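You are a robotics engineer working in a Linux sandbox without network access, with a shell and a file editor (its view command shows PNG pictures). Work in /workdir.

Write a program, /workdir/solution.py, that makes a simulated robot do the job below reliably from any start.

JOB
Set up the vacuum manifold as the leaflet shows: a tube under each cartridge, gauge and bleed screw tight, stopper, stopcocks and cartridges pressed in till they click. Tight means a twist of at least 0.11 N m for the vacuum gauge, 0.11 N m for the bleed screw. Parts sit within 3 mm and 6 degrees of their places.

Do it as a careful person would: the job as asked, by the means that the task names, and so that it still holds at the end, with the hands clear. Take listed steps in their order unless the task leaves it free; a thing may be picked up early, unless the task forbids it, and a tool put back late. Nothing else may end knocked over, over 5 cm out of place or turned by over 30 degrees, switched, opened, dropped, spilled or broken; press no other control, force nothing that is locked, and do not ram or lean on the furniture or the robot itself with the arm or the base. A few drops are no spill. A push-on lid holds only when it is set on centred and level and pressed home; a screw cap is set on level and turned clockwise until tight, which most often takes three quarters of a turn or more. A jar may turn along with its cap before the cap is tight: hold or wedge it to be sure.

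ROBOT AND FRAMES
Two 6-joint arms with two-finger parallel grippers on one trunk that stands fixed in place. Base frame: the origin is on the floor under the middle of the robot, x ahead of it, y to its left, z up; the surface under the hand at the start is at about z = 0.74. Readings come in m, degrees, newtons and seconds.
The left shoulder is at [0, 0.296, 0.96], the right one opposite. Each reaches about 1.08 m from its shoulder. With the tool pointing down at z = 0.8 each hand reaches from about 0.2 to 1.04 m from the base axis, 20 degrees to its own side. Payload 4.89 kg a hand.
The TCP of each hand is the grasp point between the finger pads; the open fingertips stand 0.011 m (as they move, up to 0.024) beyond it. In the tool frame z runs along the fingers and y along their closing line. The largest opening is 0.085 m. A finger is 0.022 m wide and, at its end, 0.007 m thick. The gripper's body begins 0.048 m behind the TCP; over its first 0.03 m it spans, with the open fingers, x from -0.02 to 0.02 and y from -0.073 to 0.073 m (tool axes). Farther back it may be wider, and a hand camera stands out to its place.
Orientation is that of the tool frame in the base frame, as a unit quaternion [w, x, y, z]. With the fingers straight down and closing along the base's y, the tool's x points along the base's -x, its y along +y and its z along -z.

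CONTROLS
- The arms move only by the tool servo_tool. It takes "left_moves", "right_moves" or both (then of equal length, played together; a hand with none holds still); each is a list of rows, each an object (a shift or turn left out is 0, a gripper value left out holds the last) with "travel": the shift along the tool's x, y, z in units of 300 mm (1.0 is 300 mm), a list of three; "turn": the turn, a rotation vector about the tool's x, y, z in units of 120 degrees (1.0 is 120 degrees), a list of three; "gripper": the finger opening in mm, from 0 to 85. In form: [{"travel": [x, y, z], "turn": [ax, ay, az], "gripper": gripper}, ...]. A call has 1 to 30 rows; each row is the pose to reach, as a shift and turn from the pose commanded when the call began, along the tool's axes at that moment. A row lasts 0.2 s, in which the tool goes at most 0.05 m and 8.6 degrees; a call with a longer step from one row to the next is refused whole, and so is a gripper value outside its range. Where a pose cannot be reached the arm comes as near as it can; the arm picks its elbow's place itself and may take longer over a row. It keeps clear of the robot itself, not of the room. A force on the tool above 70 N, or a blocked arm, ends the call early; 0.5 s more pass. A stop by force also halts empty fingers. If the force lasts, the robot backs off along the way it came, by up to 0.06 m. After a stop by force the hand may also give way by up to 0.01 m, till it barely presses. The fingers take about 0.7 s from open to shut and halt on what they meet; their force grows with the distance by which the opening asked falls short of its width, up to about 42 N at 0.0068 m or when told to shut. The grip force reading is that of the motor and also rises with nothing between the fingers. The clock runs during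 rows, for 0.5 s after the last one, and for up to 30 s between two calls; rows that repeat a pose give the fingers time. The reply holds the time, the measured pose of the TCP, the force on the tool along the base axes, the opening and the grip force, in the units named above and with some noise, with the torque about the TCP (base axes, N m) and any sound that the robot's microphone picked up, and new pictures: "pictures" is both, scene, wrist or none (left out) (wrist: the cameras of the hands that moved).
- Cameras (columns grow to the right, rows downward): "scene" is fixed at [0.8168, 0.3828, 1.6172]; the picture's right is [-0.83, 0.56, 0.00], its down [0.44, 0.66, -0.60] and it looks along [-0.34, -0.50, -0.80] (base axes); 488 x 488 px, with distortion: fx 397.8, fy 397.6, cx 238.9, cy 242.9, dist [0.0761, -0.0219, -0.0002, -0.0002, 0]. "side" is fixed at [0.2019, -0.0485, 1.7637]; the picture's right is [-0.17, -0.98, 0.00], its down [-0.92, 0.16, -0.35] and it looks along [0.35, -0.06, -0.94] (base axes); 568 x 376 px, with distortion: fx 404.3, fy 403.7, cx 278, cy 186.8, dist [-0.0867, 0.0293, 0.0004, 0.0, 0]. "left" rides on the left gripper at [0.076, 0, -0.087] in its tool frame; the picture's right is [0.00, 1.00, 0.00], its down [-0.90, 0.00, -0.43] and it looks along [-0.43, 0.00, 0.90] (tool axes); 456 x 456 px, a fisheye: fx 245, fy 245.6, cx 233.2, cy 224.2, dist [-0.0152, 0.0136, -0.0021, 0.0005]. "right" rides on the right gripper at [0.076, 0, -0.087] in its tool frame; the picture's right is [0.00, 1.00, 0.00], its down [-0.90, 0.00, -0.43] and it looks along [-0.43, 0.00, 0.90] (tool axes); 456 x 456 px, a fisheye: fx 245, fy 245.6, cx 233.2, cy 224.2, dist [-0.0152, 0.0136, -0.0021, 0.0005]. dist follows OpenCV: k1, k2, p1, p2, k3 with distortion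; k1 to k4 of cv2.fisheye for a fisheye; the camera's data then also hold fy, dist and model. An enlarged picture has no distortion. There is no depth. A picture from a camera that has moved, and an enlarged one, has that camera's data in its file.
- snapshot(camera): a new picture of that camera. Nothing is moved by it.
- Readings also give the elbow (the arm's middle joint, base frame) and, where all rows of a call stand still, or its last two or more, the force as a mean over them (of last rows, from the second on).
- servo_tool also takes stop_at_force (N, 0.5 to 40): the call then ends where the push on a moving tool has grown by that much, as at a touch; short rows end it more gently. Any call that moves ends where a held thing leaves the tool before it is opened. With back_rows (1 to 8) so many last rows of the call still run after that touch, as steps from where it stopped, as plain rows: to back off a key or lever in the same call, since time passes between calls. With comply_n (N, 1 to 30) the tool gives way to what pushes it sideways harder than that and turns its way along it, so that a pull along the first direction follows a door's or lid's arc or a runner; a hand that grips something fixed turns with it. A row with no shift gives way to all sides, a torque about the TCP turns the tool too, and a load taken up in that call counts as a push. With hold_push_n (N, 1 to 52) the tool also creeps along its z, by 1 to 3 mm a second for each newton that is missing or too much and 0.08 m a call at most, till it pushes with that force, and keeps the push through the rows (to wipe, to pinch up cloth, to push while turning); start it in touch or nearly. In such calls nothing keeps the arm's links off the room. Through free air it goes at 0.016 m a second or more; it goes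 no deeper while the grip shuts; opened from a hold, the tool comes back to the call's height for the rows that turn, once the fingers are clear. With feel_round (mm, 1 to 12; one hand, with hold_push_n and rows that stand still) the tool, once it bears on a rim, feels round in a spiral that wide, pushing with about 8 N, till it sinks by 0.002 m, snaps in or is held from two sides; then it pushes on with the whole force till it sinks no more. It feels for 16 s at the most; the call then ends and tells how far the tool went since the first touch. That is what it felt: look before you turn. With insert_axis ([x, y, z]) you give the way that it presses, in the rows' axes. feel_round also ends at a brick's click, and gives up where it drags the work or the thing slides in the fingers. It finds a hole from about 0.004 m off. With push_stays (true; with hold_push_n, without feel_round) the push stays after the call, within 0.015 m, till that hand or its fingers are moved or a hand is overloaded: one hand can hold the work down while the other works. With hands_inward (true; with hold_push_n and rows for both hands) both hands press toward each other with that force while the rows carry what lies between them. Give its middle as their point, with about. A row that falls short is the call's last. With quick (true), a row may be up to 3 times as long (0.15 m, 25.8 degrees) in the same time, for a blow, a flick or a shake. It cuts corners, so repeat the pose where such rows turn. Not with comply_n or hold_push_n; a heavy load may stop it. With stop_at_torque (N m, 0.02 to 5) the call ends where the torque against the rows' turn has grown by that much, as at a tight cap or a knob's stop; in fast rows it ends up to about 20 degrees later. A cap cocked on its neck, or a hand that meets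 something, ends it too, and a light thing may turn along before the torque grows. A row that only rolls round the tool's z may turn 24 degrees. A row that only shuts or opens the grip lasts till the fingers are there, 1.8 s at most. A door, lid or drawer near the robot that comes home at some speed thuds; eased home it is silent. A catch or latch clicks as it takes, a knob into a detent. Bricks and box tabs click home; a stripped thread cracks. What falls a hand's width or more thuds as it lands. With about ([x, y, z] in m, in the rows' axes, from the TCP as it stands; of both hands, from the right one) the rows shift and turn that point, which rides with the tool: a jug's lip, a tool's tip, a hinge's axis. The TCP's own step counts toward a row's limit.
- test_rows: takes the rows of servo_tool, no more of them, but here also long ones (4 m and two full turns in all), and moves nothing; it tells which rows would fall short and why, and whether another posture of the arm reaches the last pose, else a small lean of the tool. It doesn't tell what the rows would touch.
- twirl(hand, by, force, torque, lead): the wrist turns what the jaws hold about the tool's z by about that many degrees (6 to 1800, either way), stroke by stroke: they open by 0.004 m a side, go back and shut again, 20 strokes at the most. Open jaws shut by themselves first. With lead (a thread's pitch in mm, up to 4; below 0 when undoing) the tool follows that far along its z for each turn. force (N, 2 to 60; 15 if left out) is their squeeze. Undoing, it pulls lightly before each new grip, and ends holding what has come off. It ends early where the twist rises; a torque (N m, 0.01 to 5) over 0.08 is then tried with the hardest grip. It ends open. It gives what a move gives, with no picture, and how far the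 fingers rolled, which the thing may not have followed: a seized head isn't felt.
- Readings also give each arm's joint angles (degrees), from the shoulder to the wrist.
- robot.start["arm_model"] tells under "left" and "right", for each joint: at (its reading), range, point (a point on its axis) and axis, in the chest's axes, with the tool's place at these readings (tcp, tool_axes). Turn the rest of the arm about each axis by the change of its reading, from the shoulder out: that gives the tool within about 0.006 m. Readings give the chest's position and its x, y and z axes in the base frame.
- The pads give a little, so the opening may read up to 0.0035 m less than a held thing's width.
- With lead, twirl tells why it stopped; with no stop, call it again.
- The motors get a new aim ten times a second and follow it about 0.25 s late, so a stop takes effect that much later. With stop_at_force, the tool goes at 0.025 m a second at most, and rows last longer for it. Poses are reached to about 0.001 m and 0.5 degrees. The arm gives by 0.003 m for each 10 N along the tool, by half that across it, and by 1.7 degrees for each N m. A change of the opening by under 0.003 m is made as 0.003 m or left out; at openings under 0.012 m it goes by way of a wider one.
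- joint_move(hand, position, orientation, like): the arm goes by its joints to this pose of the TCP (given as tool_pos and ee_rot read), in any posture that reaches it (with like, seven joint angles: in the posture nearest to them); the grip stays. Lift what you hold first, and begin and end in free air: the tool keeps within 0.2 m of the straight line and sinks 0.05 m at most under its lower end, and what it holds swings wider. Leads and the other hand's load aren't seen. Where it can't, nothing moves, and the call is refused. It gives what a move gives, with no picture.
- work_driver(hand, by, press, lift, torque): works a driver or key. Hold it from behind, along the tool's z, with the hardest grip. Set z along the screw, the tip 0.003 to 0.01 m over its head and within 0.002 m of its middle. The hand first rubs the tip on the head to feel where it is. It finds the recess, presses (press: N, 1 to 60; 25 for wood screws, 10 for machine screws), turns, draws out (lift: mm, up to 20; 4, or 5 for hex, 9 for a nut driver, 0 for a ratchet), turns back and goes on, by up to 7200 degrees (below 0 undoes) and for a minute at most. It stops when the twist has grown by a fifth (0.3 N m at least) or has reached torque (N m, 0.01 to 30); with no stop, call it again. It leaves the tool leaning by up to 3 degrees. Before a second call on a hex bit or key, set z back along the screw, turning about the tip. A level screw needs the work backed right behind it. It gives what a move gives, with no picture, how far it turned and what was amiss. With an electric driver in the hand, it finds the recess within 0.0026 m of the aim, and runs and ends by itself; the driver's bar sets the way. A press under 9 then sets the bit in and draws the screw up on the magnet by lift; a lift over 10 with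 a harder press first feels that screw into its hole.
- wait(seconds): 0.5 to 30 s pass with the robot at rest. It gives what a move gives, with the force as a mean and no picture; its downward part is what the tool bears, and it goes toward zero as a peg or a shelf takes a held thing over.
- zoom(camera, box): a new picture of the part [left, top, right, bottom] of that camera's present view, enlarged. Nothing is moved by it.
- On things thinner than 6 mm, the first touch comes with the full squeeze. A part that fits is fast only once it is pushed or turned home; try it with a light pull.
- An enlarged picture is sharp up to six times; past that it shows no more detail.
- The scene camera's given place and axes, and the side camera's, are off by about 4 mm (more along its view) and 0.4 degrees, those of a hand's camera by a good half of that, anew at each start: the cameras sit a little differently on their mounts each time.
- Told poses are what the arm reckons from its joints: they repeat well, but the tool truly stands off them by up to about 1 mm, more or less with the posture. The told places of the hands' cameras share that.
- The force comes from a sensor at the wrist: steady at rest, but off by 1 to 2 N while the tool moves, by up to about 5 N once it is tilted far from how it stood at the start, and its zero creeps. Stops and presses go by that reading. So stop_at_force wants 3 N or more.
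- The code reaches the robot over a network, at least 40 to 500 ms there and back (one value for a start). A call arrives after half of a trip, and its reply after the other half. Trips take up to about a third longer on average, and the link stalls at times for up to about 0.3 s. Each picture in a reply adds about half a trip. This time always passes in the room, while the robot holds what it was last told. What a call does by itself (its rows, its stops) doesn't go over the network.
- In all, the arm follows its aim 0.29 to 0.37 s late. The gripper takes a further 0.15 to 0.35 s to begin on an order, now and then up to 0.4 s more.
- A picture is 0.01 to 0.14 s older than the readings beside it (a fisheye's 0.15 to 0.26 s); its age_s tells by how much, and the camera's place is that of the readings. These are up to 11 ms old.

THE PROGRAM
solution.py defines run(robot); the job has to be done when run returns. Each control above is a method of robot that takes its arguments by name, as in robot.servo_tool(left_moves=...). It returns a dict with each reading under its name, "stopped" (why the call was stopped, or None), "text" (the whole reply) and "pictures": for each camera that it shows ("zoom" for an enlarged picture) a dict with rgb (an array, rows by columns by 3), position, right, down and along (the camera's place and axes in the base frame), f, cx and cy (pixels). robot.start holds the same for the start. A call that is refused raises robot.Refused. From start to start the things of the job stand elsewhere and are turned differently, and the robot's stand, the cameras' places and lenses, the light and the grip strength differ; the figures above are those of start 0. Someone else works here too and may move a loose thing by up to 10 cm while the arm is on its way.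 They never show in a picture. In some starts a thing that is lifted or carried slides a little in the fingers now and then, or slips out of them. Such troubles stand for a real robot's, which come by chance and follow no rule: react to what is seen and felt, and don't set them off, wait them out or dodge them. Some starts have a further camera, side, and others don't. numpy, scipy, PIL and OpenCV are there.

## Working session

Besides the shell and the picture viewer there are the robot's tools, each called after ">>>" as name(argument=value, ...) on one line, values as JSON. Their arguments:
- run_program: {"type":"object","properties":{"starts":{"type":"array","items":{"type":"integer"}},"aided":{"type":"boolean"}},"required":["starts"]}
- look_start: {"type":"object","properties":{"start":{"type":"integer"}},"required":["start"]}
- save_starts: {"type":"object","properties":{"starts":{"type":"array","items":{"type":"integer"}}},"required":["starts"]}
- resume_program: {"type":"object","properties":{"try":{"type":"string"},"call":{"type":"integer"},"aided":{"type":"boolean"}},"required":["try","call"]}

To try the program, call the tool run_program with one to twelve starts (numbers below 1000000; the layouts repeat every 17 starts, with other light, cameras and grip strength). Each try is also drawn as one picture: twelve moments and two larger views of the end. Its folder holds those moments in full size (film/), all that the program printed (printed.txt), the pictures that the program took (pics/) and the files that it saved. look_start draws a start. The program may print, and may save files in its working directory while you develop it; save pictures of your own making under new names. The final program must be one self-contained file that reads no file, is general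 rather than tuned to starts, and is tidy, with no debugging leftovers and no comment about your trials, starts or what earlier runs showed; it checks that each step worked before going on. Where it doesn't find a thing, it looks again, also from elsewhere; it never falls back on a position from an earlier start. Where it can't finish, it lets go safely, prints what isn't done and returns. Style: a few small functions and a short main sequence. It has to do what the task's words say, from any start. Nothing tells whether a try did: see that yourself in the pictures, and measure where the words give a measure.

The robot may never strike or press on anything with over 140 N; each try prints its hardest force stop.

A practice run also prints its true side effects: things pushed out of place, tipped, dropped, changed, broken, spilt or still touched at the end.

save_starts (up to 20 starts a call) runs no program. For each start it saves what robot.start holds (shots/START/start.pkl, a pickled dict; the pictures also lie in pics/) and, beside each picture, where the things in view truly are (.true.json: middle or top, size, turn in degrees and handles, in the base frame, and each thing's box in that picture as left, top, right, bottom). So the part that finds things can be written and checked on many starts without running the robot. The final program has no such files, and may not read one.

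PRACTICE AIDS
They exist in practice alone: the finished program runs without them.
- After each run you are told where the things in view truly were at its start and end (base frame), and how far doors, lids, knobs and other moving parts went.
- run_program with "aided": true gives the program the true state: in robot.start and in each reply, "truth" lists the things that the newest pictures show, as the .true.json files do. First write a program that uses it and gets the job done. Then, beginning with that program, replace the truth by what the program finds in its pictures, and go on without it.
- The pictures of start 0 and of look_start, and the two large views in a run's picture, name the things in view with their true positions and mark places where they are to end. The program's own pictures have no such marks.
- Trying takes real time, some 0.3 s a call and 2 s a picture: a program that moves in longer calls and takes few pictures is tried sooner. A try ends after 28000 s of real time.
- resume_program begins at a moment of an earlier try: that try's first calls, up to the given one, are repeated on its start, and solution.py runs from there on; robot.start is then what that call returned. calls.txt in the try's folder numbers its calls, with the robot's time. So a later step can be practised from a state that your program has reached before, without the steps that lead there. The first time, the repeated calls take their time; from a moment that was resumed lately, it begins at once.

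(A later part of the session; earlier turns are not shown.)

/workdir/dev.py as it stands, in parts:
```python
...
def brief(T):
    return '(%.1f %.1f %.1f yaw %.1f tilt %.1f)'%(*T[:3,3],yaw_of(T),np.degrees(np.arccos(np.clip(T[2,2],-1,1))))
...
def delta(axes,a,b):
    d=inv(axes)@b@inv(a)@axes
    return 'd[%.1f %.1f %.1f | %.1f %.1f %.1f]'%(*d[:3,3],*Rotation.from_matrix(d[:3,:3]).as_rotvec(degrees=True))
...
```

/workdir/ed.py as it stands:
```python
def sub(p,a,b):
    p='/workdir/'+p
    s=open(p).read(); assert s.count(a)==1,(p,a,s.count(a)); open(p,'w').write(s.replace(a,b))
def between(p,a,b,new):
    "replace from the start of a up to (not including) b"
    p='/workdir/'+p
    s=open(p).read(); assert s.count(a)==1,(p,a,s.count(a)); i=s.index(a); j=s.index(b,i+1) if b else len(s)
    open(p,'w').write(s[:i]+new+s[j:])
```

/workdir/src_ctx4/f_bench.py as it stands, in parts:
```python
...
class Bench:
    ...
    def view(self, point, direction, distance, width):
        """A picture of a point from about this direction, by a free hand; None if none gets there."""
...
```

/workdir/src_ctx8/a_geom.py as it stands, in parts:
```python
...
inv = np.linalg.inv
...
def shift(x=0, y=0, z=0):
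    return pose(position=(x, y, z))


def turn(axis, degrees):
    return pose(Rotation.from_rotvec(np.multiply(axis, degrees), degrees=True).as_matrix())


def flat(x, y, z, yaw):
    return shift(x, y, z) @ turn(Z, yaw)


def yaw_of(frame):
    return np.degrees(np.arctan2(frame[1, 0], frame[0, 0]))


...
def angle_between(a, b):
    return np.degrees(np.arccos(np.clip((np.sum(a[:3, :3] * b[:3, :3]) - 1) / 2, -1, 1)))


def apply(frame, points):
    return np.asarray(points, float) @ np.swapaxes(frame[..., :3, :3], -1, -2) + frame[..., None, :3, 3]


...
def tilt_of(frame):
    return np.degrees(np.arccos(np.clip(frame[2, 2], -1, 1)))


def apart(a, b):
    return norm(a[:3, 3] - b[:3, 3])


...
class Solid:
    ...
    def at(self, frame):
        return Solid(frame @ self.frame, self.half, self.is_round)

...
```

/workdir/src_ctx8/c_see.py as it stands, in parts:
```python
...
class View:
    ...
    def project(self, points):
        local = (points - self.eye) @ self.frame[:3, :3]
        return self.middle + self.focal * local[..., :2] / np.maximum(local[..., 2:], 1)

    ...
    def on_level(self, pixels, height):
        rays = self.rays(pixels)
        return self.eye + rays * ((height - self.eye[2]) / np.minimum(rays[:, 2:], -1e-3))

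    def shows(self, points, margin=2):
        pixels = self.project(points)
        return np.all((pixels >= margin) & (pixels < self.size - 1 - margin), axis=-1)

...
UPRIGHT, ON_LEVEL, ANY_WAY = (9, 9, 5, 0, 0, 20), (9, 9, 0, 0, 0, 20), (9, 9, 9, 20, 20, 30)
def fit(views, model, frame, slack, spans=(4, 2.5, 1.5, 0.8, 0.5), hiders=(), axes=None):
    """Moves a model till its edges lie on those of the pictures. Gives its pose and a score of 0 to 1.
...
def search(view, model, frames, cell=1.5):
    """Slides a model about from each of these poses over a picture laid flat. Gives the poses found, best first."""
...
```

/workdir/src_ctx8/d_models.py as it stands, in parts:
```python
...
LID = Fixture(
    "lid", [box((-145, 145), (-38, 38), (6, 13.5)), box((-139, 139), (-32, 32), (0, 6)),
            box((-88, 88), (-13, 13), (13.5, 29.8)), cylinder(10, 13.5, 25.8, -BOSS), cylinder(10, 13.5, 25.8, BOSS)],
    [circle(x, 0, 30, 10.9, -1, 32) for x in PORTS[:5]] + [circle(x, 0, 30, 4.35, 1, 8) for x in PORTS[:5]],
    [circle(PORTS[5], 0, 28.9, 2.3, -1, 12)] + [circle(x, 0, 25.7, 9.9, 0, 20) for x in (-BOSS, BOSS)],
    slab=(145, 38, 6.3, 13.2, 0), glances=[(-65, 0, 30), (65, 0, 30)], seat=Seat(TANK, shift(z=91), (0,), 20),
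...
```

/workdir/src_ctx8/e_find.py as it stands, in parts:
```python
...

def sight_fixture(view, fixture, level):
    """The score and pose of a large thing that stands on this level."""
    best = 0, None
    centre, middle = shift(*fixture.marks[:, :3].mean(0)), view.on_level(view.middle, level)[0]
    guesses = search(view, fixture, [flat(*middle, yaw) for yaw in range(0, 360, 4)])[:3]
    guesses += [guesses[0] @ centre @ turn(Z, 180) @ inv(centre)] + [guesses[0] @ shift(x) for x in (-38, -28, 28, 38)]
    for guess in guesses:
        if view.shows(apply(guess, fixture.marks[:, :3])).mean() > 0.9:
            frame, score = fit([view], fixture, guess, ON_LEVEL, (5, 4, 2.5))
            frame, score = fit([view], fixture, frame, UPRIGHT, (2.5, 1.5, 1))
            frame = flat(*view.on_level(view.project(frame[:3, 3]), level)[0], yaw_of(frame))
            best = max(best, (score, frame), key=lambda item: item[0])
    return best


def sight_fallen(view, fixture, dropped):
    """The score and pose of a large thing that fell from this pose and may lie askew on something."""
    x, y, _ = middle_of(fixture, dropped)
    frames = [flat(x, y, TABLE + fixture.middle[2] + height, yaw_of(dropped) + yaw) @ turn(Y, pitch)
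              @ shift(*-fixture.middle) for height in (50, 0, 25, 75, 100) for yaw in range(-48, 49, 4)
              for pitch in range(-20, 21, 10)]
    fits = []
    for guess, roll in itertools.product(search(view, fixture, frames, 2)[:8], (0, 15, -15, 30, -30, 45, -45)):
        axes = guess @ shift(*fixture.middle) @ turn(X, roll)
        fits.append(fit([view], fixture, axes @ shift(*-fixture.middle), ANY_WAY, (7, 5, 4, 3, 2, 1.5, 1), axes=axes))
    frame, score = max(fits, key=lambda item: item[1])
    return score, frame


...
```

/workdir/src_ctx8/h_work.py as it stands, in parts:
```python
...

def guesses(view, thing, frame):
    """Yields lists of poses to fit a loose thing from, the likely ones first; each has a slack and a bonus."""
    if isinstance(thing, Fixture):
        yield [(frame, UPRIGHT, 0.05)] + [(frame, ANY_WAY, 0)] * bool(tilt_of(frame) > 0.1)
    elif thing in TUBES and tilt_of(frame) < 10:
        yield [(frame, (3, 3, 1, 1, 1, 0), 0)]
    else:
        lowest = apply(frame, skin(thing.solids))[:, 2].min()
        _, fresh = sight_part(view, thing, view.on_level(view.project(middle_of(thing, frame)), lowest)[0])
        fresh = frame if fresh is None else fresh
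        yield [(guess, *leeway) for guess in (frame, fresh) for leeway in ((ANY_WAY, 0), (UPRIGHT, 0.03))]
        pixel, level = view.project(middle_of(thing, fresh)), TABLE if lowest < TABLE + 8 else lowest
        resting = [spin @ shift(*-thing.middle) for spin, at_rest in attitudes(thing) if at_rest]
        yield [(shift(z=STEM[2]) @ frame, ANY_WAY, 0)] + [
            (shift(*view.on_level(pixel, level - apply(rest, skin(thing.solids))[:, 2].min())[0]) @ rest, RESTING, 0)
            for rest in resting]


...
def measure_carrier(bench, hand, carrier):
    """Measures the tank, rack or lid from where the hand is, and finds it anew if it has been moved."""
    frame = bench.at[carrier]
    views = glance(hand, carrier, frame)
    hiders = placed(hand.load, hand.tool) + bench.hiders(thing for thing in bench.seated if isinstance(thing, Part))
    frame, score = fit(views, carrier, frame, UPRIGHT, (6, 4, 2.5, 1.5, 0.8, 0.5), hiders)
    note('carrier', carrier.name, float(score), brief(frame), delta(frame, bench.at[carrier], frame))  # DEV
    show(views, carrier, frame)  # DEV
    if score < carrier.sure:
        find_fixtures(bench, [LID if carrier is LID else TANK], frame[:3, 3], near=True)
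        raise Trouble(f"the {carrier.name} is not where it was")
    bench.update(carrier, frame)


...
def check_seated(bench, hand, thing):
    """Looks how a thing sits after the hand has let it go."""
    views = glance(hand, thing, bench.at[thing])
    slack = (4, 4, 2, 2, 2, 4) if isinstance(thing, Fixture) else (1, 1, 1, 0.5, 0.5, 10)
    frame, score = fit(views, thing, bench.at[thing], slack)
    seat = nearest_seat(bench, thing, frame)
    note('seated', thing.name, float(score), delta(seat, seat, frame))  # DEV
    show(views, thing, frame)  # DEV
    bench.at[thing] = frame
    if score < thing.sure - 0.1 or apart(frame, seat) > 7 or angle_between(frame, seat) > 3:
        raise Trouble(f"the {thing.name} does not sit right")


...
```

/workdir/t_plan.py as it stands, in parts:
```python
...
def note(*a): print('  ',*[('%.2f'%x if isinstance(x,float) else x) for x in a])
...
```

```bash
cd /workdir && python3 - <<'EOF'
from ed import *
between('src/e_find.py','def sight_fixture(','def sight_fallen(','''def sight_fixture(view, fixture, level):
    """The score and pose of a large thing that stands on this level, if it is wholly in view."""
    def shown(frame):
        return view.shows(apply(frame, fixture.marks[:, :3])).mean()

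    centre, middle = shift(*fixture.marks[:, :3].mean(0)), view.on_level(view.middle, level)[0]
    guesses = search(view, fixture, [flat(*middle, yaw) for yaw in range(0, 360, 4)])[:3]
    guesses += [guesses[0] @ centre @ turn(Z, 180) @ inv(centre)] + [guesses[0] @ shift(x) for x in (-38, -28, 28, 38)]
    best = 0, guesses[0]
    for guess in guesses:
        if shown(guess) > 0.6:
            frame, score = fit([view], fixture, guess, ON_LEVEL, (5, 4, 2.5))
            frame, score = fit([view], fixture, frame, UPRIGHT, (2.5, 1.5, 1))
            frame = flat(*view.on_level(view.project(frame[:3, 3]), level)[0], yaw_of(frame))
            best = max(best, (score, frame), key=lambda item: item[0])
    return best if shown(best[1]) > 0.9 else (0, None)


''')
sub('src/h_work.py','''        yield [(frame, UPRIGHT, 0.05)] + [(frame, ANY_WAY, 0)] * bool(tilt_of(frame) > 0.1)''','''        yield [(guess, UPRIGHT, 0.05) for guess in along_row(frame)] + [(frame, ANY_WAY, 0)] * bool(tilt_of(frame) > 0.1)''')
sub('src/h_work.py','''def guesses(view, thing, frame):''','''def along_row(frame):
    """A large thing's pose and those one hole further either way, in which it looks much the same."""
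    return [frame @ shift(x) for x in (0, -28, 28)]


def guesses(view, thing, frame):''')
sub('src/h_work.py','''    frame, score = fit(views, carrier, frame, UPRIGHT, (6, 4, 2.5, 1.5, 0.8, 0.5), hiders)
''','''    (frame, score), *rivals = (fit(views, carrier, guess, UPRIGHT, (6, 4, 2.5, 1.5, 0.8, 0.5), hiders)
                               for guess in along_row(frame))
''')
sub('src/h_work.py',"""    note('carrier', carrier.name, float(score), brief(frame), delta(frame, bench.at[carrier], frame))  # DEV""","""    note('carrier', carrier.name, float(score), brief(frame), delta(frame, bench.at[carrier], frame), 'rivals', *(float(r[1]) for r in rivals))  # DEV""")
sub('src/h_work.py','''    if score < carrier.sure:
        find_fixtures''','''    if score < max(carrier.sure, *(rival - 0.05 for _, rival in rivals)):
        find_fixtures''')
sub('src/h_work.py','''    if score < thing.sure - 0.1 or apart(frame, seat) > 7 or angle_between(frame, seat) > 3:
''','''    askew = angle_between(frame, seat) > 3 or thing is LID and tilt_of(frame) > 0.9
    if score < thing.sure - 0.1 or apart(frame, seat) > 7 or askew:
''')
EOF
cat ed.py; sed -n 1,40p src/e_find.py; cat build.py
```

```text
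def sub(p,a,b):
    p='/workdir/'+p
    s=open(p).read(); assert s.count(a)==1,(p,a,s.count(a)); open(p,'w').write(s.replace(a,b))
def between(p,a,b,new):
    "replace from the start of a up to (not including) b"
    p='/workdir/'+p
    s=open(p).read(); assert s.count(a)==1,(p,a,s.count(a)); i=s.index(a); j=s.index(b,i+1) if b else len(s)
    open(p,'w').write(s[:i]+new+s[j:])
# ---------------------------------------------------------------- finding things in a picture

LOOSE, RESTING = (3, 3, 2.5, 12, 12, 15), (5, 5, 1, 0.5, 0.5, 15)
BLOBS = {"white": (9, 350, 3600), "black": (6, 70, 700)}


def middle_of(thing, frame):
    return spot(frame, *thing.middle)


def sight_fixture(view, fixture, level):
    """The score and pose of a large thing that stands on this level, if it is wholly in view."""
    def shown(frame):
        return view.shows(apply(frame, fixture.marks[:, :3])).mean()

    centre, middle = shift(*fixture.marks[:, :3].mean(0)), view.on_level(view.middle, level)[0]
    guesses = search(view, fixture, [flat(*middle, yaw) for yaw in range(0, 360, 4)])[:3]
    guesses += [guesses[0] @ centre @ turn(Z, 180) @ inv(centre)] + [guesses[0] @ shift(x) for x in (-38, -28, 28, 38)]
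    best = 0, guesses[0]
    for guess in guesses:
        if shown(guess) > 0.6:
            frame, score = fit([view], fixture, guess, ON_LEVEL, (5, 4, 2.5))
            frame, score = fit([view], fixture, frame, UPRIGHT, (2.5, 1.5, 1))
            frame = flat(*view.on_level(view.project(frame[:3, 3]), level)[0], yaw_of(frame))
            best = max(best, (score, frame), key=lambda item: item[0])
    return best if shown(best[1]) > 0.9 else (0, None)


def sight_fallen(view, fixture, dropped):
    """The score and pose of a large thing that fell from this pose and may lie askew on something."""
    x, y, _ = middle_of(fixture, dropped)
    frames = [flat(x, y, TABLE + fixture.middle[2] + height, yaw_of(dropped) + yaw) @ turn(Y, pitch)
              @ shift(*-fixture.middle) for height in (50, 0, 25, 75, 100) for yaw in range(-48, 49, 4)
              for pitch in range(-20, 21, 10)]
    fits = []
    for guess, roll in itertools.product(search(view, fixture, frames, 2)[:8], (0, 15, -15, 30, -30, 45, -45)):
        axes = guess @ shift(*fixture.middle) @ turn(X, roll)
        fits.append(fit([view], fixture, axes @ shift(*-fixture.middle), ANY_WAY, (7, 5, 4, 3, 2, 1.5, 1), axes=axes))
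    frame, score = max(fits, key=lambda item: item[1])
    return score, frame
"""python3 build.py [final | exp/file.py | -] [state.pkl] [stop=name]"""
import glob,sys,base64,re
args=[a for a in sys.argv[1:] if '=' not in a]; opts=dict(a.split('=') for a in sys.argv[1:] if '=' in a)
what=args[0] if args else '-'
files=sorted(glob.glob('/workdir/src/[a-z]_*.py'))
text='\n\n\n'.join(open(f).read().strip('\n') for f in files)+'\n'
if what=='final':
    text=''.join(l for l in text.splitlines(True) if not l.rstrip().endswith('# DEV'))
else:
    text+='\n\n'+open('/workdir/devhooks.py').read()
    if len(args)>1: text+='\nSTATE=%r\n'%base64.b64encode(open(args[1],'rb').read())
    if 'stop' in opts: text+='\nSTOP=%r\n'%opts['stop'].replace('_',' ')
    if what!='-': text+='\n\n'+open(what).read()
    if len(args)>1:
        import pickle; s=pickle.load(open('/workdir/shots/0/start.pkl','rb'))
        text+='''
_run=run
def run(robot):
    pics={n:robot.snapshot(camera=n)['pictures'][n] for n in ('left','right')}
    robot.start={'arm_model':%r,**robot.wait(seconds=0.5),'pictures':pics}
    _run(robot)
'''%(s['arm_model'],)
compile(text,'solution.py','exec')
open('/workdir/solution.py','w').write(text)
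print(len(text.splitlines()),'lines')
```

```bash
cd /workdir && python3 build.py && python3 -c "import solution" && python3 -m pyflakes solution.py 2>/dev/null | head
```

```text
1804 lines
```

>>> run_program(starts=[22,23,25,26,28,31,32,33,34,35,36,41])

```text
start 22: the program ran to its end; ended at 1458 s after 605 calls; force stops 0; side effects: none; picture: runs/030_start22/film.png
truly, at the start (base frame, m): manifold tank middle [0.611, -0.04, 0.788], turned -91.0 degrees; collection rack middle [0.819, -0.006, 0.778], turned 42.0 degrees; manifold lid middle [0.423, 0.082, 0.755], turned -82.0 degrees; collection tube middle [0.661, 0.168, 0.781], turned -66.0 degrees; collection tube middle [0.696, 0.183, 0.781], turned -66.0 degrees; collection tube middle [0.731, 0.199, 0.781], turned -66.0 degrees; collection tube middle [0.765, 0.214, 0.781], turned -66.0 degrees; collection tube middle [0.8, 0.23, 0.781], turned -66.0 degrees; red stopcock middle [0.432, -0.158, 0.745], turned -142.0 degrees; red cartridge middle [0.46, -0.233, 0.749], turned 117.0 degrees; yellow stopcock middle [0.699, -0.431, 0.745], turned 32.0 degrees; yellow cartridge middle [0.558, -0.453, 0.749], turned 16.0 degrees; green stopcock middle [0.333, -0.244, 0.745], turned 114.0 degrees; green cartridge middle [0.5, -0.346, 0.749], turned -92.0 degrees; blue stopcock middle [0.476, -0.149, 0.745], turned 163.0 degrees; blue cartridge middle [0.464, -0.414, 0.749], turned -177.0 degrees
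truly, at the end (base frame, m): manifold tank middle [0.611, -0.04, 0.788], turned -91.0 degrees; collection rack middle [0.612, -0.03, 0.787], turned 89.0 degrees; manifold lid middle [0.611, -0.03, 0.846], turned -91.0 degrees; collection tube middle [0.611, -0.072, 0.791], turned -64.0 degrees; collection tube middle [0.612, -0.045, 0.791], turned -63.0 degrees; collection tube middle [0.612, -0.017, 0.791], turned -63.0 degrees; collection tube middle [0.613, 0.011, 0.791], turned -62.0 degrees; collection tube middle [0.614, 0.039, 0.791], turned 25.0 degrees; red stopcock middle [0.609, 0.041, 0.87], turned -92.0 degrees; red cartridge middle [0.613, 0.04, 0.915], turned 155.0 degrees; yellow stopcock middle [0.609, 0.013, 0.87], turned -91.0 degrees; yellow cartridge middle [0.612, 0.012, 0.915], turned -33.0 degrees; green stopcock middle [0.608, -0.016, 0.87], turned -91.0 degrees; green cartridge middle [0.612, -0.016, 0.915], turned -113.0 degrees; blue stopcock middle [0.607, -0.044, 0.87], turned -90.0 degrees; blue cartridge middle [0.611, -0.044, 0.915], turned 170.0 degrees
Not done: nothing

start 23: the program ran to its end; ended at 1930 s after 738 calls; force stops 0; side effects: none; picture: runs/030_start23/film.png
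truly, at the start (base frame, m): manifold tank middle [0.665, -0.05, 0.788], turned -90.0 degrees; collection rack middle [0.78, -0.03, 0.778], turned -90.0 degrees; manifold lid middle [0.463, 0.008, 0.755], turned 95.0 degrees; collection tube middle [0.673, 0.167, 0.781], turned -94.0 degrees; collection tube middle [0.711, 0.164, 0.781], turned -94.0 degrees; collection tube middle [0.749, 0.161, 0.781], turned -94.0 degrees; collection tube middle [0.787, 0.158, 0.781], turned -94.0 degrees; collection tube middle [0.825, 0.156, 0.781], turned -94.0 degrees; red stopcock middle [0.912, 0.016, 0.745], turned -110.0 degrees; red cartridge middle [0.551, -0.369, 0.749], turned -28.0 degrees; yellow stopcock middle [0.652, -0.464, 0.745], turned 178.0 degrees; yellow cartridge middle [0.765, -0.39, 0.749], turned -96.0 degrees; green stopcock middle [0.794, -0.343, 0.745], turned 170.0 degrees; green cartridge middle [0.565, 0.018, 0.749], turned 121.0 degrees; blue stopcock middle [0.709, -0.443, 0.745], turned 45.0 degrees; blue cartridge middle [0.762, -0.191, 0.749], turned 31.0 degrees
truly, at the end (base frame, m): manifold tank middle [0.665, -0.05, 0.788], turned -90.0 degrees; collection rack middle [0.665, -0.041, 0.787], turned -90.0 degrees; manifold lid middle [0.665, -0.04, 0.846], turned -90.0 degrees; collection tube middle [0.665, -0.084, 0.791], turned -90.0 degrees; collection tube middle [0.664, -0.055, 0.791], turned -90.0 degrees; collection tube middle [0.665, -0.028, 0.791], turned -90.0 degrees; collection tube middle [0.665, 0.001, 0.791], turned -90.0 degrees; collection tube middle [0.665, 0.028, 0.791], turned 0.0 degrees; red stopcock middle [0.662, 0.03, 0.87], turned -89.0 degrees; red cartridge middle [0.665, 0.03, 0.915], turned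 11.0 degrees; yellow stopcock middle [0.662, 0.002, 0.87], turned -89.0 degrees; yellow cartridge middle [0.665, 0.002, 0.915], turned -159.0 degrees; green stopcock middle [0.662, -0.026, 0.87], turned -90.0 degrees; green cartridge middle [0.665, -0.026, 0.915], turned 160.0 degrees; blue stopcock middle [0.662, -0.054, 0.87], turned -90.0 degrees; blue cartridge middle [0.665, -0.053, 0.915], turned 164.0 degrees
Not done: nothing

start 25: the program ran to its end; ended at 2211 s after 725 calls; force stops 0; side effects: none; picture: runs/030_start25/film.png
truly, at the start (base frame, m): manifold tank middle [0.715, -0.05, 0.788], turned -90.0 degrees; collection rack middle [0.822, -0.013, 0.778], turned -90.0 degrees; manifold lid middle [0.49, 0.026, 0.755], turned -16.0 degrees; collection tube middle [0.659, 0.182, 0.781], turned -85.0 degrees; collection tube middle [0.697, 0.185, 0.781], turned -85.0 degrees; collection tube middle [0.734, 0.188, 0.781], turned -85.0 degrees; collection tube middle [0.772, 0.191, 0.781], turned -85.0 degrees; collection tube middle [0.81, 0.195, 0.781], turned -85.0 degrees; red stopcock middle [0.924, 0.008, 0.745], turned 176.0 degrees; red cartridge middle [0.697, -0.457, 0.749], turned 129.0 degrees; yellow stopcock middle [0.438, -0.313, 0.745], turned 146.0 degrees; yellow cartridge middle [0.846, -0.346, 0.749], turned -89.0 degrees; green stopcock middle [0.609, -0.431, 0.745], turned 34.0 degrees; green cartridge middle [0.942, -0.103, 0.749], turned -20.0 degrees; blue stopcock middle [0.613, -0.297, 0.745], turned -124.0 degrees; blue cartridge middle [0.552, -0.305, 0.749], turned -59.0 degrees
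truly, at the end (base frame, m): manifold tank middle [0.715, -0.05, 0.788], turned -90.0 degrees; collection rack middle [0.714, -0.041, 0.787], turned 90.0 degrees; manifold lid middle [0.715, -0.039, 0.846], turned -90.0 degrees; collection tube middle [0.714, 0.029, 0.791], turned -23.0 degrees; collection tube middle [0.714, 0.001, 0.791], turned -90.0 degrees; collection tube middle [0.714, -0.027, 0.791], turned -118.0 degrees; collection tube middle [0.714, -0.055, 0.791], turned -118.0 degrees; collection tube middle [0.714, -0.083, 0.791], turned -65.0 degrees; red stopcock middle [0.712, 0.031, 0.87], turned -91.0 degrees; red cartridge middle [0.715, 0.031, 0.915], turned -101.0 degrees; yellow stopcock middle [0.712, 0.003, 0.87], turned -90.0 degrees; yellow cartridge middle [0.715, 0.003, 0.915], turned -118.0 degrees; green stopcock middle [0.712, -0.025, 0.87], turned -90.0 degrees; green cartridge middle [0.715, -0.025, 0.915], turned 60.0 degrees; blue stopcock middle [0.712, -0.054, 0.87], turned -89.0 degrees; blue cartridge middle [0.715, -0.054, 0.915], turned -103.0 degrees
Not done: stopper

start 26: the program ran to its end; ended at 1445 s after 593 calls; force stops 0; side effects: none; picture: runs/030_start26/film.png
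truly, at the start (base frame, m): manifold tank middle [0.609, -0.047, 0.788], turned -91.0 degrees; collection rack middle [0.721, 0.026, 0.778], turned -88.0 degrees; manifold lid middle [0.406, -0.026, 0.755], turned -61.0 degrees; collection tube middle [0.478, 0.253, 0.781], turned -110.0 degrees; collection tube middle [0.514, 0.24, 0.781], turned -110.0 degrees; collection tube middle [0.549, 0.227, 0.781], turned -110.0 degrees; collection tube middle [0.585, 0.214, 0.781], turned -110.0 degrees; collection tube middle [0.621, 0.201, 0.781], turned -110.0 degrees; red stopcock middle [0.678, -0.489, 0.745], turned 115.0 degrees; red cartridge middle [0.674, -0.405, 0.754], turned -73.0 degrees; yellow stopcock middle [0.463, -0.27, 0.745], turned 137.0 degrees; yellow cartridge middle [0.394, -0.301, 0.749], turned -59.0 degrees; green stopcock middle [0.818, 0.045, 0.745], turned -159.0 degrees; green cartridge middle [0.496, -0.339, 0.749], turned -107.0 degrees; blue stopcock middle [0.586, -0.443, 0.745], turned 169.0 degrees; blue cartridge middle [0.751, -0.352, 0.749], turned -98.0 degrees
truly, at the end (base frame, m): manifold tank middle [0.609, -0.047, 0.788], turned -91.0 degrees; collection rack middle [0.61, -0.038, 0.787], turned -91.0 degrees; manifold lid middle [0.609, -0.037, 0.846], turned -91.0 degrees; collection tube middle [0.61, -0.08, 0.791], turned -107.0 degrees; collection tube middle [0.61, -0.052, 0.791], turned -121.0 degrees; collection tube middle [0.61, -0.024, 0.791], turned -120.0 degrees; collection tube middle [0.611, 0.004, 0.791], turned -121.0 degrees; collection tube middle [0.611, 0.032, 0.791], turned -16.0 degrees; red stopcock middle [0.607, 0.033, 0.87], turned -91.0 degrees; red cartridge middle [0.61, 0.033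, 0.915], turned 165.0 degrees; yellow stopcock middle [0.606, 0.005, 0.87], turned -91.0 degrees; yellow cartridge middle [0.61, 0.005, 0.915], turned -107.0 degrees; green stopcock middle [0.606, -0.023, 0.87], turned -90.0 degrees; green cartridge middle [0.609, -0.023, 0.915], turned 107.0 degrees; blue stopcock middle [0.605, -0.051, 0.87], turned -92.0 degrees; blue cartridge middle [0.609, -0.051, 0.915], turned 161.0 degrees
Not done: nothing

start 28: the program ran to its end; ended at 1530 s after 608 calls; force stops 0; side effects: none; picture: runs/030_start28/film.png
truly, at the start (base frame, m): manifold tank middle [0.671, -0.093, 0.788], turned -91.0 degrees; collection rack middle [0.813, -0.053, 0.778], turned -89.0 degrees; manifold lid middle [0.544, -0.07, 0.755], turned -90.0 degrees; collection tube middle [0.607, 0.16, 0.781], turned -72.0 degrees; collection tube middle [0.643, 0.171, 0.781], turned -72.0 degrees; collection tube middle [0.679, 0.183, 0.781], turned -72.0 degrees; collection tube middle [0.715, 0.195, 0.781], turned -72.0 degrees; collection tube middle [0.751, 0.206, 0.781], turned -72.0 degrees; red stopcock middle [0.79, -0.49, 0.745], turned -13.0 degrees; red cartridge middle [0.589, -0.497, 0.749], turned 137.0 degrees; yellow stopcock middle [0.754, -0.448, 0.745], turned -42.0 degrees; yellow cartridge middle [0.503, -0.273, 0.749], turned 79.0 degrees; green stopcock middle [0.547, -0.357, 0.745], turned 28.0 degrees; green cartridge middle [0.725, -0.506, 0.749], turned 133.0 degrees; blue stopcock middle [0.797, -0.418, 0.745], turned -165.0 degrees; blue cartridge middle [0.398, -0.295, 0.749], turned -57.0 degrees
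truly, at the end (base frame, m): manifold tank middle [0.671, -0.093, 0.788], turned -91.0 degrees; collection rack middle [0.672, -0.084, 0.787], turned -92.0 degrees; manifold lid middle [0.672, -0.083, 0.846], turned -91.0 degrees; collection tube middle [0.674, -0.014, 0.791], turned 14.0 degrees; collection tube middle [0.674, -0.042, 0.791], turned -62.0 degrees; collection tube middle [0.673, -0.07, 0.791], turned -64.0 degrees; collection tube middle [0.672, -0.098, 0.791], turned -62.0 degrees; collection tube middle [0.671, -0.126, 0.791], turned -76.0 degrees; red stopcock middle [0.67, -0.012, 0.87], turned -92.0 degrees; red cartridge middle [0.674, -0.013, 0.915], turned 163.0 degrees; yellow stopcock middle [0.67, -0.04, 0.87], turned -91.0 degrees; yellow cartridge middle [0.673, -0.041, 0.915], turned -91.0 degrees; green stopcock middle [0.669, -0.068, 0.87], turned -91.0 degrees; green cartridge middle [0.672, -0.069, 0.915], turned 178.0 degrees; blue stopcock middle [0.668, -0.096, 0.87], turned -91.0 degrees; blue cartridge middle [0.672, -0.097, 0.915], turned -108.0 degrees
Not done: nothing

start 31: the program ran to its end; ended at 1680 s after 655 calls; force stops 0; side effects: none; picture: runs/030_start31/film.png
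truly, at the start (base frame, m): manifold tank middle [0.726, -0.031, 0.788], turned -89.0 degrees; collection rack middle [0.827, 0.004, 0.778], turned -89.0 degrees; manifold lid middle [0.521, 0.037, 0.755], turned -66.0 degrees; collection tube middle [0.686, 0.247, 0.781], turned -103.0 degrees; collection tube middle [0.723, 0.238, 0.781], turned -103.0 degrees; collection tube middle [0.76, 0.229, 0.781], turned -103.0 degrees; collection tube middle [0.797, 0.22, 0.781], turned -103.0 degrees; collection tube middle [0.834, 0.212, 0.781], turned -103.0 degrees; red stopcock middle [0.494, -0.298, 0.745], turned 30.0 degrees; red cartridge middle [0.624, -0.174, 0.749], turned -121.0 degrees; yellow stopcock middle [0.668, -0.229, 0.745], turned -90.0 degrees; yellow cartridge middle [0.915, -0.012, 0.749], turned 107.0 degrees; green stopcock middle [0.691, -0.43, 0.745], turned 88.0 degrees; green cartridge middle [0.932, -0.116, 0.749], turned -102.0 degrees; blue stopcock middle [0.593, -0.177, 0.745], turned -9.0 degrees; blue cartridge middle [0.54, -0.374, 0.749], turned 81.0 degrees
truly, at the end (base frame, m): manifold tank middle [0.726, -0.031, 0.788], turned -89.0 degrees; collection rack middle [0.726, -0.022, 0.787], turned -89.0 degrees; manifold lid middle [0.727, -0.02, 0.846], turned -89.0 degrees; collection tube middle [0.726, 0.048, 0.791], turned -15.0 degrees; collection tube middle [0.726, 0.02, 0.791], turned -60.0 degrees; collection tube middle [0.726, -0.008, 0.791], turned -89.0 degrees; collection tube middle [0.727, -0.036, 0.791], turned -60.0 degrees; collection tube middle [0.727, -0.064, 0.791], turned -105.0 degrees; red stopcock middle [0.722, 0.05, 0.87], turned -87.0 degrees; red cartridge middle [0.725, 0.05, 0.915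], turned 164.0 degrees; yellow stopcock middle [0.722, 0.022, 0.87], turned -88.0 degrees; yellow cartridge middle [0.726, 0.022, 0.915], turned 166.0 degrees; green stopcock middle [0.723, -0.006, 0.87], turned -88.0 degrees; green cartridge middle [0.726, -0.006, 0.915], turned -179.0 degrees; blue stopcock middle [0.723, -0.034, 0.87], turned -87.0 degrees; blue cartridge middle [0.727, -0.034, 0.915], turned 152.0 degrees
Not done: nothing

start 32: the program ran to its end; ended at 1747 s after 671 calls; force stops 0; side effects: none; picture: runs/030_start32/film.png
truly, at the start (base frame, m): manifold tank middle [0.818, -0.022, 0.788], turned -88.0 degrees; collection rack middle [0.926, -0.037, 0.778], turned -89.0 degrees; manifold lid middle [0.647, 0.144, 0.755], turned 104.0 degrees; collection tube middle [0.796, 0.222, 0.781], turned -97.0 degrees; collection tube middle [0.833, 0.217, 0.781], turned -97.0 degrees; collection tube middle [0.871, 0.213, 0.781], turned -97.0 degrees; collection tube middle [0.909, 0.208, 0.781], turned -97.0 degrees; collection tube middle [0.947, 0.204, 0.781], turned -97.0 degrees; red stopcock middle [0.704, -0.245, 0.745], turned 99.0 degrees; red cartridge middle [0.595, -0.255, 0.749], turned -158.0 degrees; yellow stopcock middle [0.665, -0.098, 0.745], turned 177.0 degrees; yellow cartridge middle [0.946, -0.295, 0.749], turned -94.0 degrees; green stopcock middle [0.996, 0.064, 0.745], turned 124.0 degrees; green cartridge middle [0.892, -0.394, 0.749], turned 177.0 degrees; blue stopcock middle [0.723, -0.15, 0.745], turned -71.0 degrees; blue cartridge middle [0.6, -0.104, 0.749], turned -25.0 degrees
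truly, at the end (base frame, m): manifold tank middle [0.818, -0.023, 0.788], turned -88.0 degrees; collection rack middle [0.817, -0.014, 0.787], turned -88.0 degrees; manifold lid middle [0.818, -0.013, 0.846], turned -88.0 degrees; collection tube middle [0.819, -0.056, 0.791], turned 1.0 degrees; collection tube middle [0.818, -0.028, 0.791], turned -117.0 degrees; collection tube middle [0.817, 0.0, 0.791], turned -59.0 degrees; collection tube middle [0.816, 0.029, 0.791], turned -59.0 degrees; collection tube middle [0.815, 0.056, 0.791], turned 2.0 degrees; red stopcock middle [0.813, 0.057, 0.87], turned -87.0 degrees; red cartridge middle [0.816, 0.057, 0.915], turned -102.0 degrees; yellow stopcock middle [0.814, 0.029, 0.87], turned -87.0 degrees; yellow cartridge middle [0.817, 0.029, 0.915], turned -93.0 degrees; green stopcock middle [0.814, 0.001, 0.87], turned -88.0 degrees; green cartridge middle [0.818, 0.001, 0.915], turned -104.0 degrees; blue stopcock middle [0.815, -0.027, 0.87], turned -89.0 degrees; blue cartridge middle [0.819, -0.027, 0.915], turned -104.0 degrees
Not done: nothing

start 33: the program ran to its end; ended at 2372 s after 708 calls; force stops 0; side effects: none; picture: runs/030_start33/film.png
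truly, at the start (base frame, m): manifold tank middle [0.615, -0.05, 0.788], turned -90.0 degrees; collection rack middle [0.726, -0.019, 0.778], turned -87.0 degrees; manifold lid middle [0.411, -0.061, 0.755], turned 74.0 degrees; collection tube middle [0.589, 0.2, 0.781], turned -100.0 degrees; collection tube middle [0.626, 0.193, 0.781], turned -100.0 degrees; collection tube middle [0.664, 0.187, 0.781], turned -100.0 degrees; collection tube middle [0.701, 0.18, 0.781], turned -100.0 degrees; collection tube middle [0.739, 0.174, 0.781], turned -100.0 degrees; red stopcock middle [0.743, -0.201, 0.745], turned 163.0 degrees; red cartridge middle [0.609, -0.444, 0.749], turned 53.0 degrees; yellow stopcock middle [0.695, -0.197, 0.745], turned -149.0 degrees; yellow cartridge middle [0.446, -0.422, 0.749], turned -98.0 degrees; green stopcock middle [0.711, -0.257, 0.762], turned -90.0 degrees; green cartridge middle [0.461, -0.32, 0.749], turned -153.0 degrees; blue stopcock middle [0.522, -0.146, 0.745], turned 93.0 degrees; blue cartridge middle [0.755, -0.248, 0.749], turned 80.0 degrees
truly, at the end (base frame, m): manifold tank middle [0.615, -0.05, 0.788], turned -90.0 degrees; collection rack middle [0.615, -0.041, 0.787], turned -90.0 degrees; manifold lid middle [0.615, -0.04, 0.846], turned -90.0 degrees; collection tube middle [0.616, 0.029, 0.791], turned -16.0 degrees; collection tube middle [0.616, 0.001, 0.791], turned -119.0 degrees; collection tube middle [0.615, -0.027, 0.791], turned -119.0 degrees; collection tube middle [0.615, -0.055, 0.791], turned -60.0 degrees; collection tube middle [0.615, -0.083, 0.791], turned -106.0 degrees; red stopcock middle [0.611, 0.03, 0.87], turned -91.0 degrees; red cartridge middle [0.615, 0.03, 0.915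], turned -179.0 degrees; yellow stopcock middle [0.611, 0.002, 0.87], turned -91.0 degrees; yellow cartridge middle [0.615, 0.002, 0.915], turned -105.0 degrees; green stopcock middle [0.611, -0.026, 0.87], turned -89.0 degrees; green cartridge middle [0.615, -0.026, 0.915], turned -91.0 degrees; blue stopcock middle [0.611, -0.054, 0.87], turned -91.0 degrees; blue cartridge middle [0.615, -0.054, 0.915], turned -28.0 degrees
Not done: nothing

start 34: the program ran to its end; ended at 1812 s after 737 calls; force stops 0; side effects: none; picture: runs/030_start34/film.png
truly, at the start (base frame, m): manifold tank middle [0.616, -0.025, 0.788], turned -92.0 degrees; collection rack middle [0.723, -0.024, 0.778], turned -91.0 degrees; manifold lid middle [0.498, -0.024, 0.755], turned -87.0 degrees; collection tube middle [0.484, 0.203, 0.781], turned -93.0 degrees; collection tube middle [0.522, 0.201, 0.781], turned -93.0 degrees; collection tube middle [0.56, 0.198, 0.781], turned -93.0 degrees; collection tube middle [0.598, 0.196, 0.781], turned -93.0 degrees; collection tube middle [0.636, 0.194, 0.781], turned -93.0 degrees; red stopcock middle [0.752, -0.328, 0.745], turned -109.0 degrees; red cartridge middle [0.448, -0.382, 0.749], turned -104.0 degrees; yellow stopcock middle [0.408, -0.158, 0.745], turned 19.0 degrees; yellow cartridge middle [0.814, -0.105, 0.749], turned -107.0 degrees; green stopcock middle [0.742, -0.437, 0.745], turned 43.0 degrees; green cartridge middle [0.532, -0.228, 0.749], turned -171.0 degrees; blue stopcock middle [0.576, -0.449, 0.745], turned 83.0 degrees; blue cartridge middle [0.727, -0.219, 0.749], turned 52.0 degrees
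truly, at the end (base frame, m): manifold tank middle [0.616, -0.025, 0.788], turned -92.0 degrees; collection rack middle [0.617, -0.016, 0.787], turned -92.0 degrees; manifold lid middle [0.617, -0.015, 0.846], turned -91.0 degrees; collection tube middle [0.616, -0.058, 0.791], turned -92.0 degrees; collection tube middle [0.616, -0.03, 0.791], turned -92.0 degrees; collection tube middle [0.617, -0.002, 0.791], turned -69.0 degrees; collection tube middle [0.618, 0.026, 0.791], turned -61.0 degrees; collection tube middle [0.619, 0.054, 0.791], turned -1.0 degrees; red stopcock middle [0.615, 0.055, 0.87], turned -90.0 degrees; red cartridge middle [0.618, 0.055, 0.915], turned -108.0 degrees; yellow stopcock middle [0.614, 0.027, 0.87], turned -91.0 degrees; yellow cartridge middle [0.618, 0.027, 0.915], turned 62.0 degrees; green stopcock middle [0.614, -0.001, 0.87], turned -90.0 degrees; green cartridge middle [0.617, -0.001, 0.915], turned 178.0 degrees; blue stopcock middle [0.613, -0.029, 0.87], turned -90.0 degrees; blue cartridge middle [0.616, -0.029, 0.915], turned 130.0 degrees
Not done: nothing

start 35: the program ran to its end; ended at 1548 s after 617 calls; force stops 0; side effects: none; picture: runs/030_start35/film.png
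truly, at the start (base frame, m): manifold tank middle [0.632, -0.031, 0.788], turned -90.0 degrees; collection rack middle [0.73, -0.03, 0.778], turned -90.0 degrees; manifold lid middle [0.4, 0.157, 0.755], turned 88.0 degrees; collection tube middle [0.596, 0.187, 0.781], turned -82.0 degrees; collection tube middle [0.633, 0.192, 0.781], turned -82.0 degrees; collection tube middle [0.671, 0.198, 0.781], turned -82.0 degrees; collection tube middle [0.709, 0.203, 0.781], turned -82.0 degrees; collection tube middle [0.746, 0.209, 0.781], turned -82.0 degrees; red stopcock middle [0.597, -0.411, 0.745], turned 96.0 degrees; red cartridge middle [0.509, -0.285, 0.754], turned -160.0 degrees; yellow stopcock middle [0.528, -0.053, 0.745], turned -143.0 degrees; yellow cartridge middle [0.471, -0.374, 0.749], turned 126.0 degrees; green stopcock middle [0.832, -0.059, 0.745], turned -81.0 degrees; green cartridge middle [0.753, -0.222, 0.749], turned -37.0 degrees; blue stopcock middle [0.652, -0.403, 0.745], turned -142.0 degrees; blue cartridge middle [0.434, -0.098, 0.749], turned 38.0 degrees
truly, at the end (base frame, m): manifold tank middle [0.633, -0.031, 0.788], turned -90.0 degrees; collection rack middle [0.632, -0.022, 0.787], turned -90.0 degrees; manifold lid middle [0.633, -0.022, 0.846], turned -90.0 degrees; collection tube middle [0.631, 0.048, 0.791], turned 18.0 degrees; collection tube middle [0.631, 0.02, 0.791], turned -90.0 degrees; collection tube middle [0.632, -0.009, 0.791], turned -90.0 degrees; collection tube middle [0.632, -0.036, 0.791], turned -90.0 degrees; collection tube middle [0.632, -0.064, 0.791], turned -71.0 degrees; red stopcock middle [0.63, 0.048, 0.87], turned -89.0 degrees; red cartridge middle [0.633, 0.048, 0.915],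 turned -91.0 degrees; yellow stopcock middle [0.63, 0.02, 0.87], turned -90.0 degrees; yellow cartridge middle [0.633, 0.02, 0.915], turned 167.0 degrees; green stopcock middle [0.63, -0.008, 0.87], turned -90.0 degrees; green cartridge middle [0.633, -0.008, 0.915], turned 176.0 degrees; blue stopcock middle [0.629, -0.036, 0.87], turned -89.0 degrees; blue cartridge middle [0.633, -0.036, 0.915], turned -105.0 degrees
Not done: nothing

start 36: the program ran to its end; ended at 2246 s after 791 calls; force stops 1, the hardest at 70 N; side effects: none; picture: runs/030_start36/film.png
truly, at the start (base frame, m): manifold tank middle [0.665, -0.1, 0.788], turned -90.0 degrees; collection rack middle [0.769, -0.056, 0.778], turned -93.0 degrees; manifold lid middle [0.463, 0.053, 0.755], turned -73.0 degrees; collection tube middle [0.6, 0.178, 0.781], turned -90.0 degrees; collection tube middle [0.638, 0.178, 0.781], turned -90.0 degrees; collection tube middle [0.676, 0.178, 0.781], turned -90.0 degrees; collection tube middle [0.714, 0.178, 0.781], turned -90.0 degrees; collection tube middle [0.752, 0.178, 0.781], turned -90.0 degrees; red stopcock middle [0.888, -0.167, 0.745], turned -30.0 degrees; red cartridge middle [0.71, -0.483, 0.749], turned -9.0 degrees; yellow stopcock middle [0.388, -0.192, 0.745], turned -58.0 degrees; yellow cartridge middle [0.488, -0.225, 0.749], turned -57.0 degrees; green stopcock middle [0.781, -0.479, 0.745], turned -21.0 degrees; green cartridge middle [0.919, -0.077, 0.749], turned 22.0 degrees; blue stopcock middle [0.628, -0.544, 0.745], turned 152.0 degrees; blue cartridge middle [0.521, -0.36, 0.749], turned -161.0 degrees
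truly, at the end (base frame, m): manifold tank middle [0.665, -0.1, 0.788], turned -90.0 degrees; collection rack middle [0.666, -0.091, 0.787], turned -90.0 degrees; manifold lid middle [0.665, -0.089, 0.846], turned -90.0 degrees; collection tube middle [0.666, -0.021, 0.791], turned 0.0 degrees; collection tube middle [0.666, -0.049, 0.791], turned -60.0 degrees; collection tube middle [0.666, -0.077, 0.791], turned -117.0 degrees; collection tube middle [0.666, -0.104, 0.791], turned -117.0 degrees; collection tube middle [0.666, -0.133, 0.791], turned -90.0 degrees; red stopcock middle [0.661, -0.019, 0.87], turned -89.0 degrees; red cartridge middle [0.665, -0.019, 0.915], turned -109.0 degrees; yellow stopcock middle [0.661, -0.047, 0.87], turned -90.0 degrees; yellow cartridge middle [0.665, -0.047, 0.915], turned -163.0 degrees; green stopcock middle [0.661, -0.075, 0.87], turned -89.0 degrees; green cartridge middle [0.665, -0.075, 0.915], turned -32.0 degrees; blue stopcock middle [0.661, -0.103, 0.87], turned -90.0 degrees; blue cartridge middle [0.665, -0.103, 0.915], turned -106.0 degrees
Not done: stopper

start 41: the program ran to its end; ended at 1741 s after 708 calls; force stops 0; side effects: none; picture: runs/030_start41/film.png
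truly, at the start (base frame, m): manifold tank middle [0.713, -0.031, 0.788], turned -88.0 degrees; collection rack middle [0.83, -0.03, 0.778], turned -90.0 degrees; manifold lid middle [0.558, -0.034, 0.755], turned -82.0 degrees; collection tube middle [0.612, 0.203, 0.781], turned -75.0 degrees; collection tube middle [0.649, 0.213, 0.781], turned -75.0 degrees; collection tube middle [0.685, 0.223, 0.781], turned -75.0 degrees; collection tube middle [0.722, 0.233, 0.781], turned -75.0 degrees; collection tube middle [0.759, 0.243, 0.781], turned -75.0 degrees; red stopcock middle [0.632, -0.223, 0.745], turned 129.0 degrees; red cartridge middle [0.627, -0.446, 0.749], turned 174.0 degrees; yellow stopcock middle [0.598, -0.23, 0.745], turned -83.0 degrees; yellow cartridge middle [0.769, -0.417, 0.749], turned -3.0 degrees; green stopcock middle [0.948, -0.046, 0.745], turned 20.0 degrees; green cartridge middle [0.701, -0.389, 0.749], turned 172.0 degrees; blue stopcock middle [0.828, -0.45, 0.745], turned 155.0 degrees; blue cartridge middle [0.535, -0.256, 0.749], turned -59.0 degrees
truly, at the end (base frame, m): manifold tank middle [0.713, -0.031, 0.788], turned -88.0 degrees; collection rack middle [0.713, -0.022, 0.787], turned 92.0 degrees; manifold lid middle [0.713, -0.02, 0.846], turned -88.0 degrees; collection tube middle [0.714, -0.064, 0.791], turned -73.0 degrees; collection tube middle [0.713, -0.036, 0.791], turned -88.0 degrees; collection tube middle [0.712, -0.008, 0.791], turned -88.0 degrees; collection tube middle [0.711, 0.02, 0.791], turned -88.0 degrees; collection tube middle [0.71, 0.048, 0.791], turned 17.0 degrees; red stopcock middle [0.707, 0.049, 0.87], turned -87.0 degrees; red cartridge middle [0.711, 0.05, 0.915], turned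 -161.0 degrees; yellow stopcock middle [0.708, 0.022, 0.87], turned -88.0 degrees; yellow cartridge middle [0.712, 0.022, 0.915], turned 20.0 degrees; green stopcock middle [0.709, -0.006, 0.87], turned -88.0 degrees; green cartridge middle [0.713, -0.006, 0.915], turned 179.0 degrees; blue stopcock middle [0.71, -0.034, 0.87], turned -88.0 degrees; blue cartridge middle [0.714, -0.034, 0.915], turned -103.0 degrees
Not done: nothing
```

```bash
cd /workdir && ./tr 030 | cut -c1-260
```

```text
S22 (L5): 
S23 (L6): purple stopcock: ~ slipped@442 x2 | purple cartridge: ~ slipped@672 x2
S25 (L8): tube 1: ~ slipped@68 x2 | tube 5: ~ slipped@170 | stopper: ~ gone@310, right arm has no free way@321 x5, right arm fell short@338, right arm has no free way@343 x2, right arm fell short@351, right arm has no free way@356 x2, right arm fell short@364,
S26 (L9): 
S28 (L11): 
S31 (L14): red stopcock: ~ does not sit right@307
S32 (L15): 
S33 (L16): stopper: no grasp reaches ~@268 x4, ~ gone@364
S34 (L0): stopper: ~ slipped@225, fingers did not close on ~@237 | blue stopcock: ~ slipped@396, right arm was stopped on its way@397 | purple stopcock: no grasp reaches ~@470 x2
S35 (L1): red cartridge: left arm has no free way@442 x3
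S36 (L2): stopper: ~ gone@239 x9, no grasp reaches ~@447 x5
S41 (L7): lid: ~ slipped@166 | red stopcock: ~ slipped@314 x2
```

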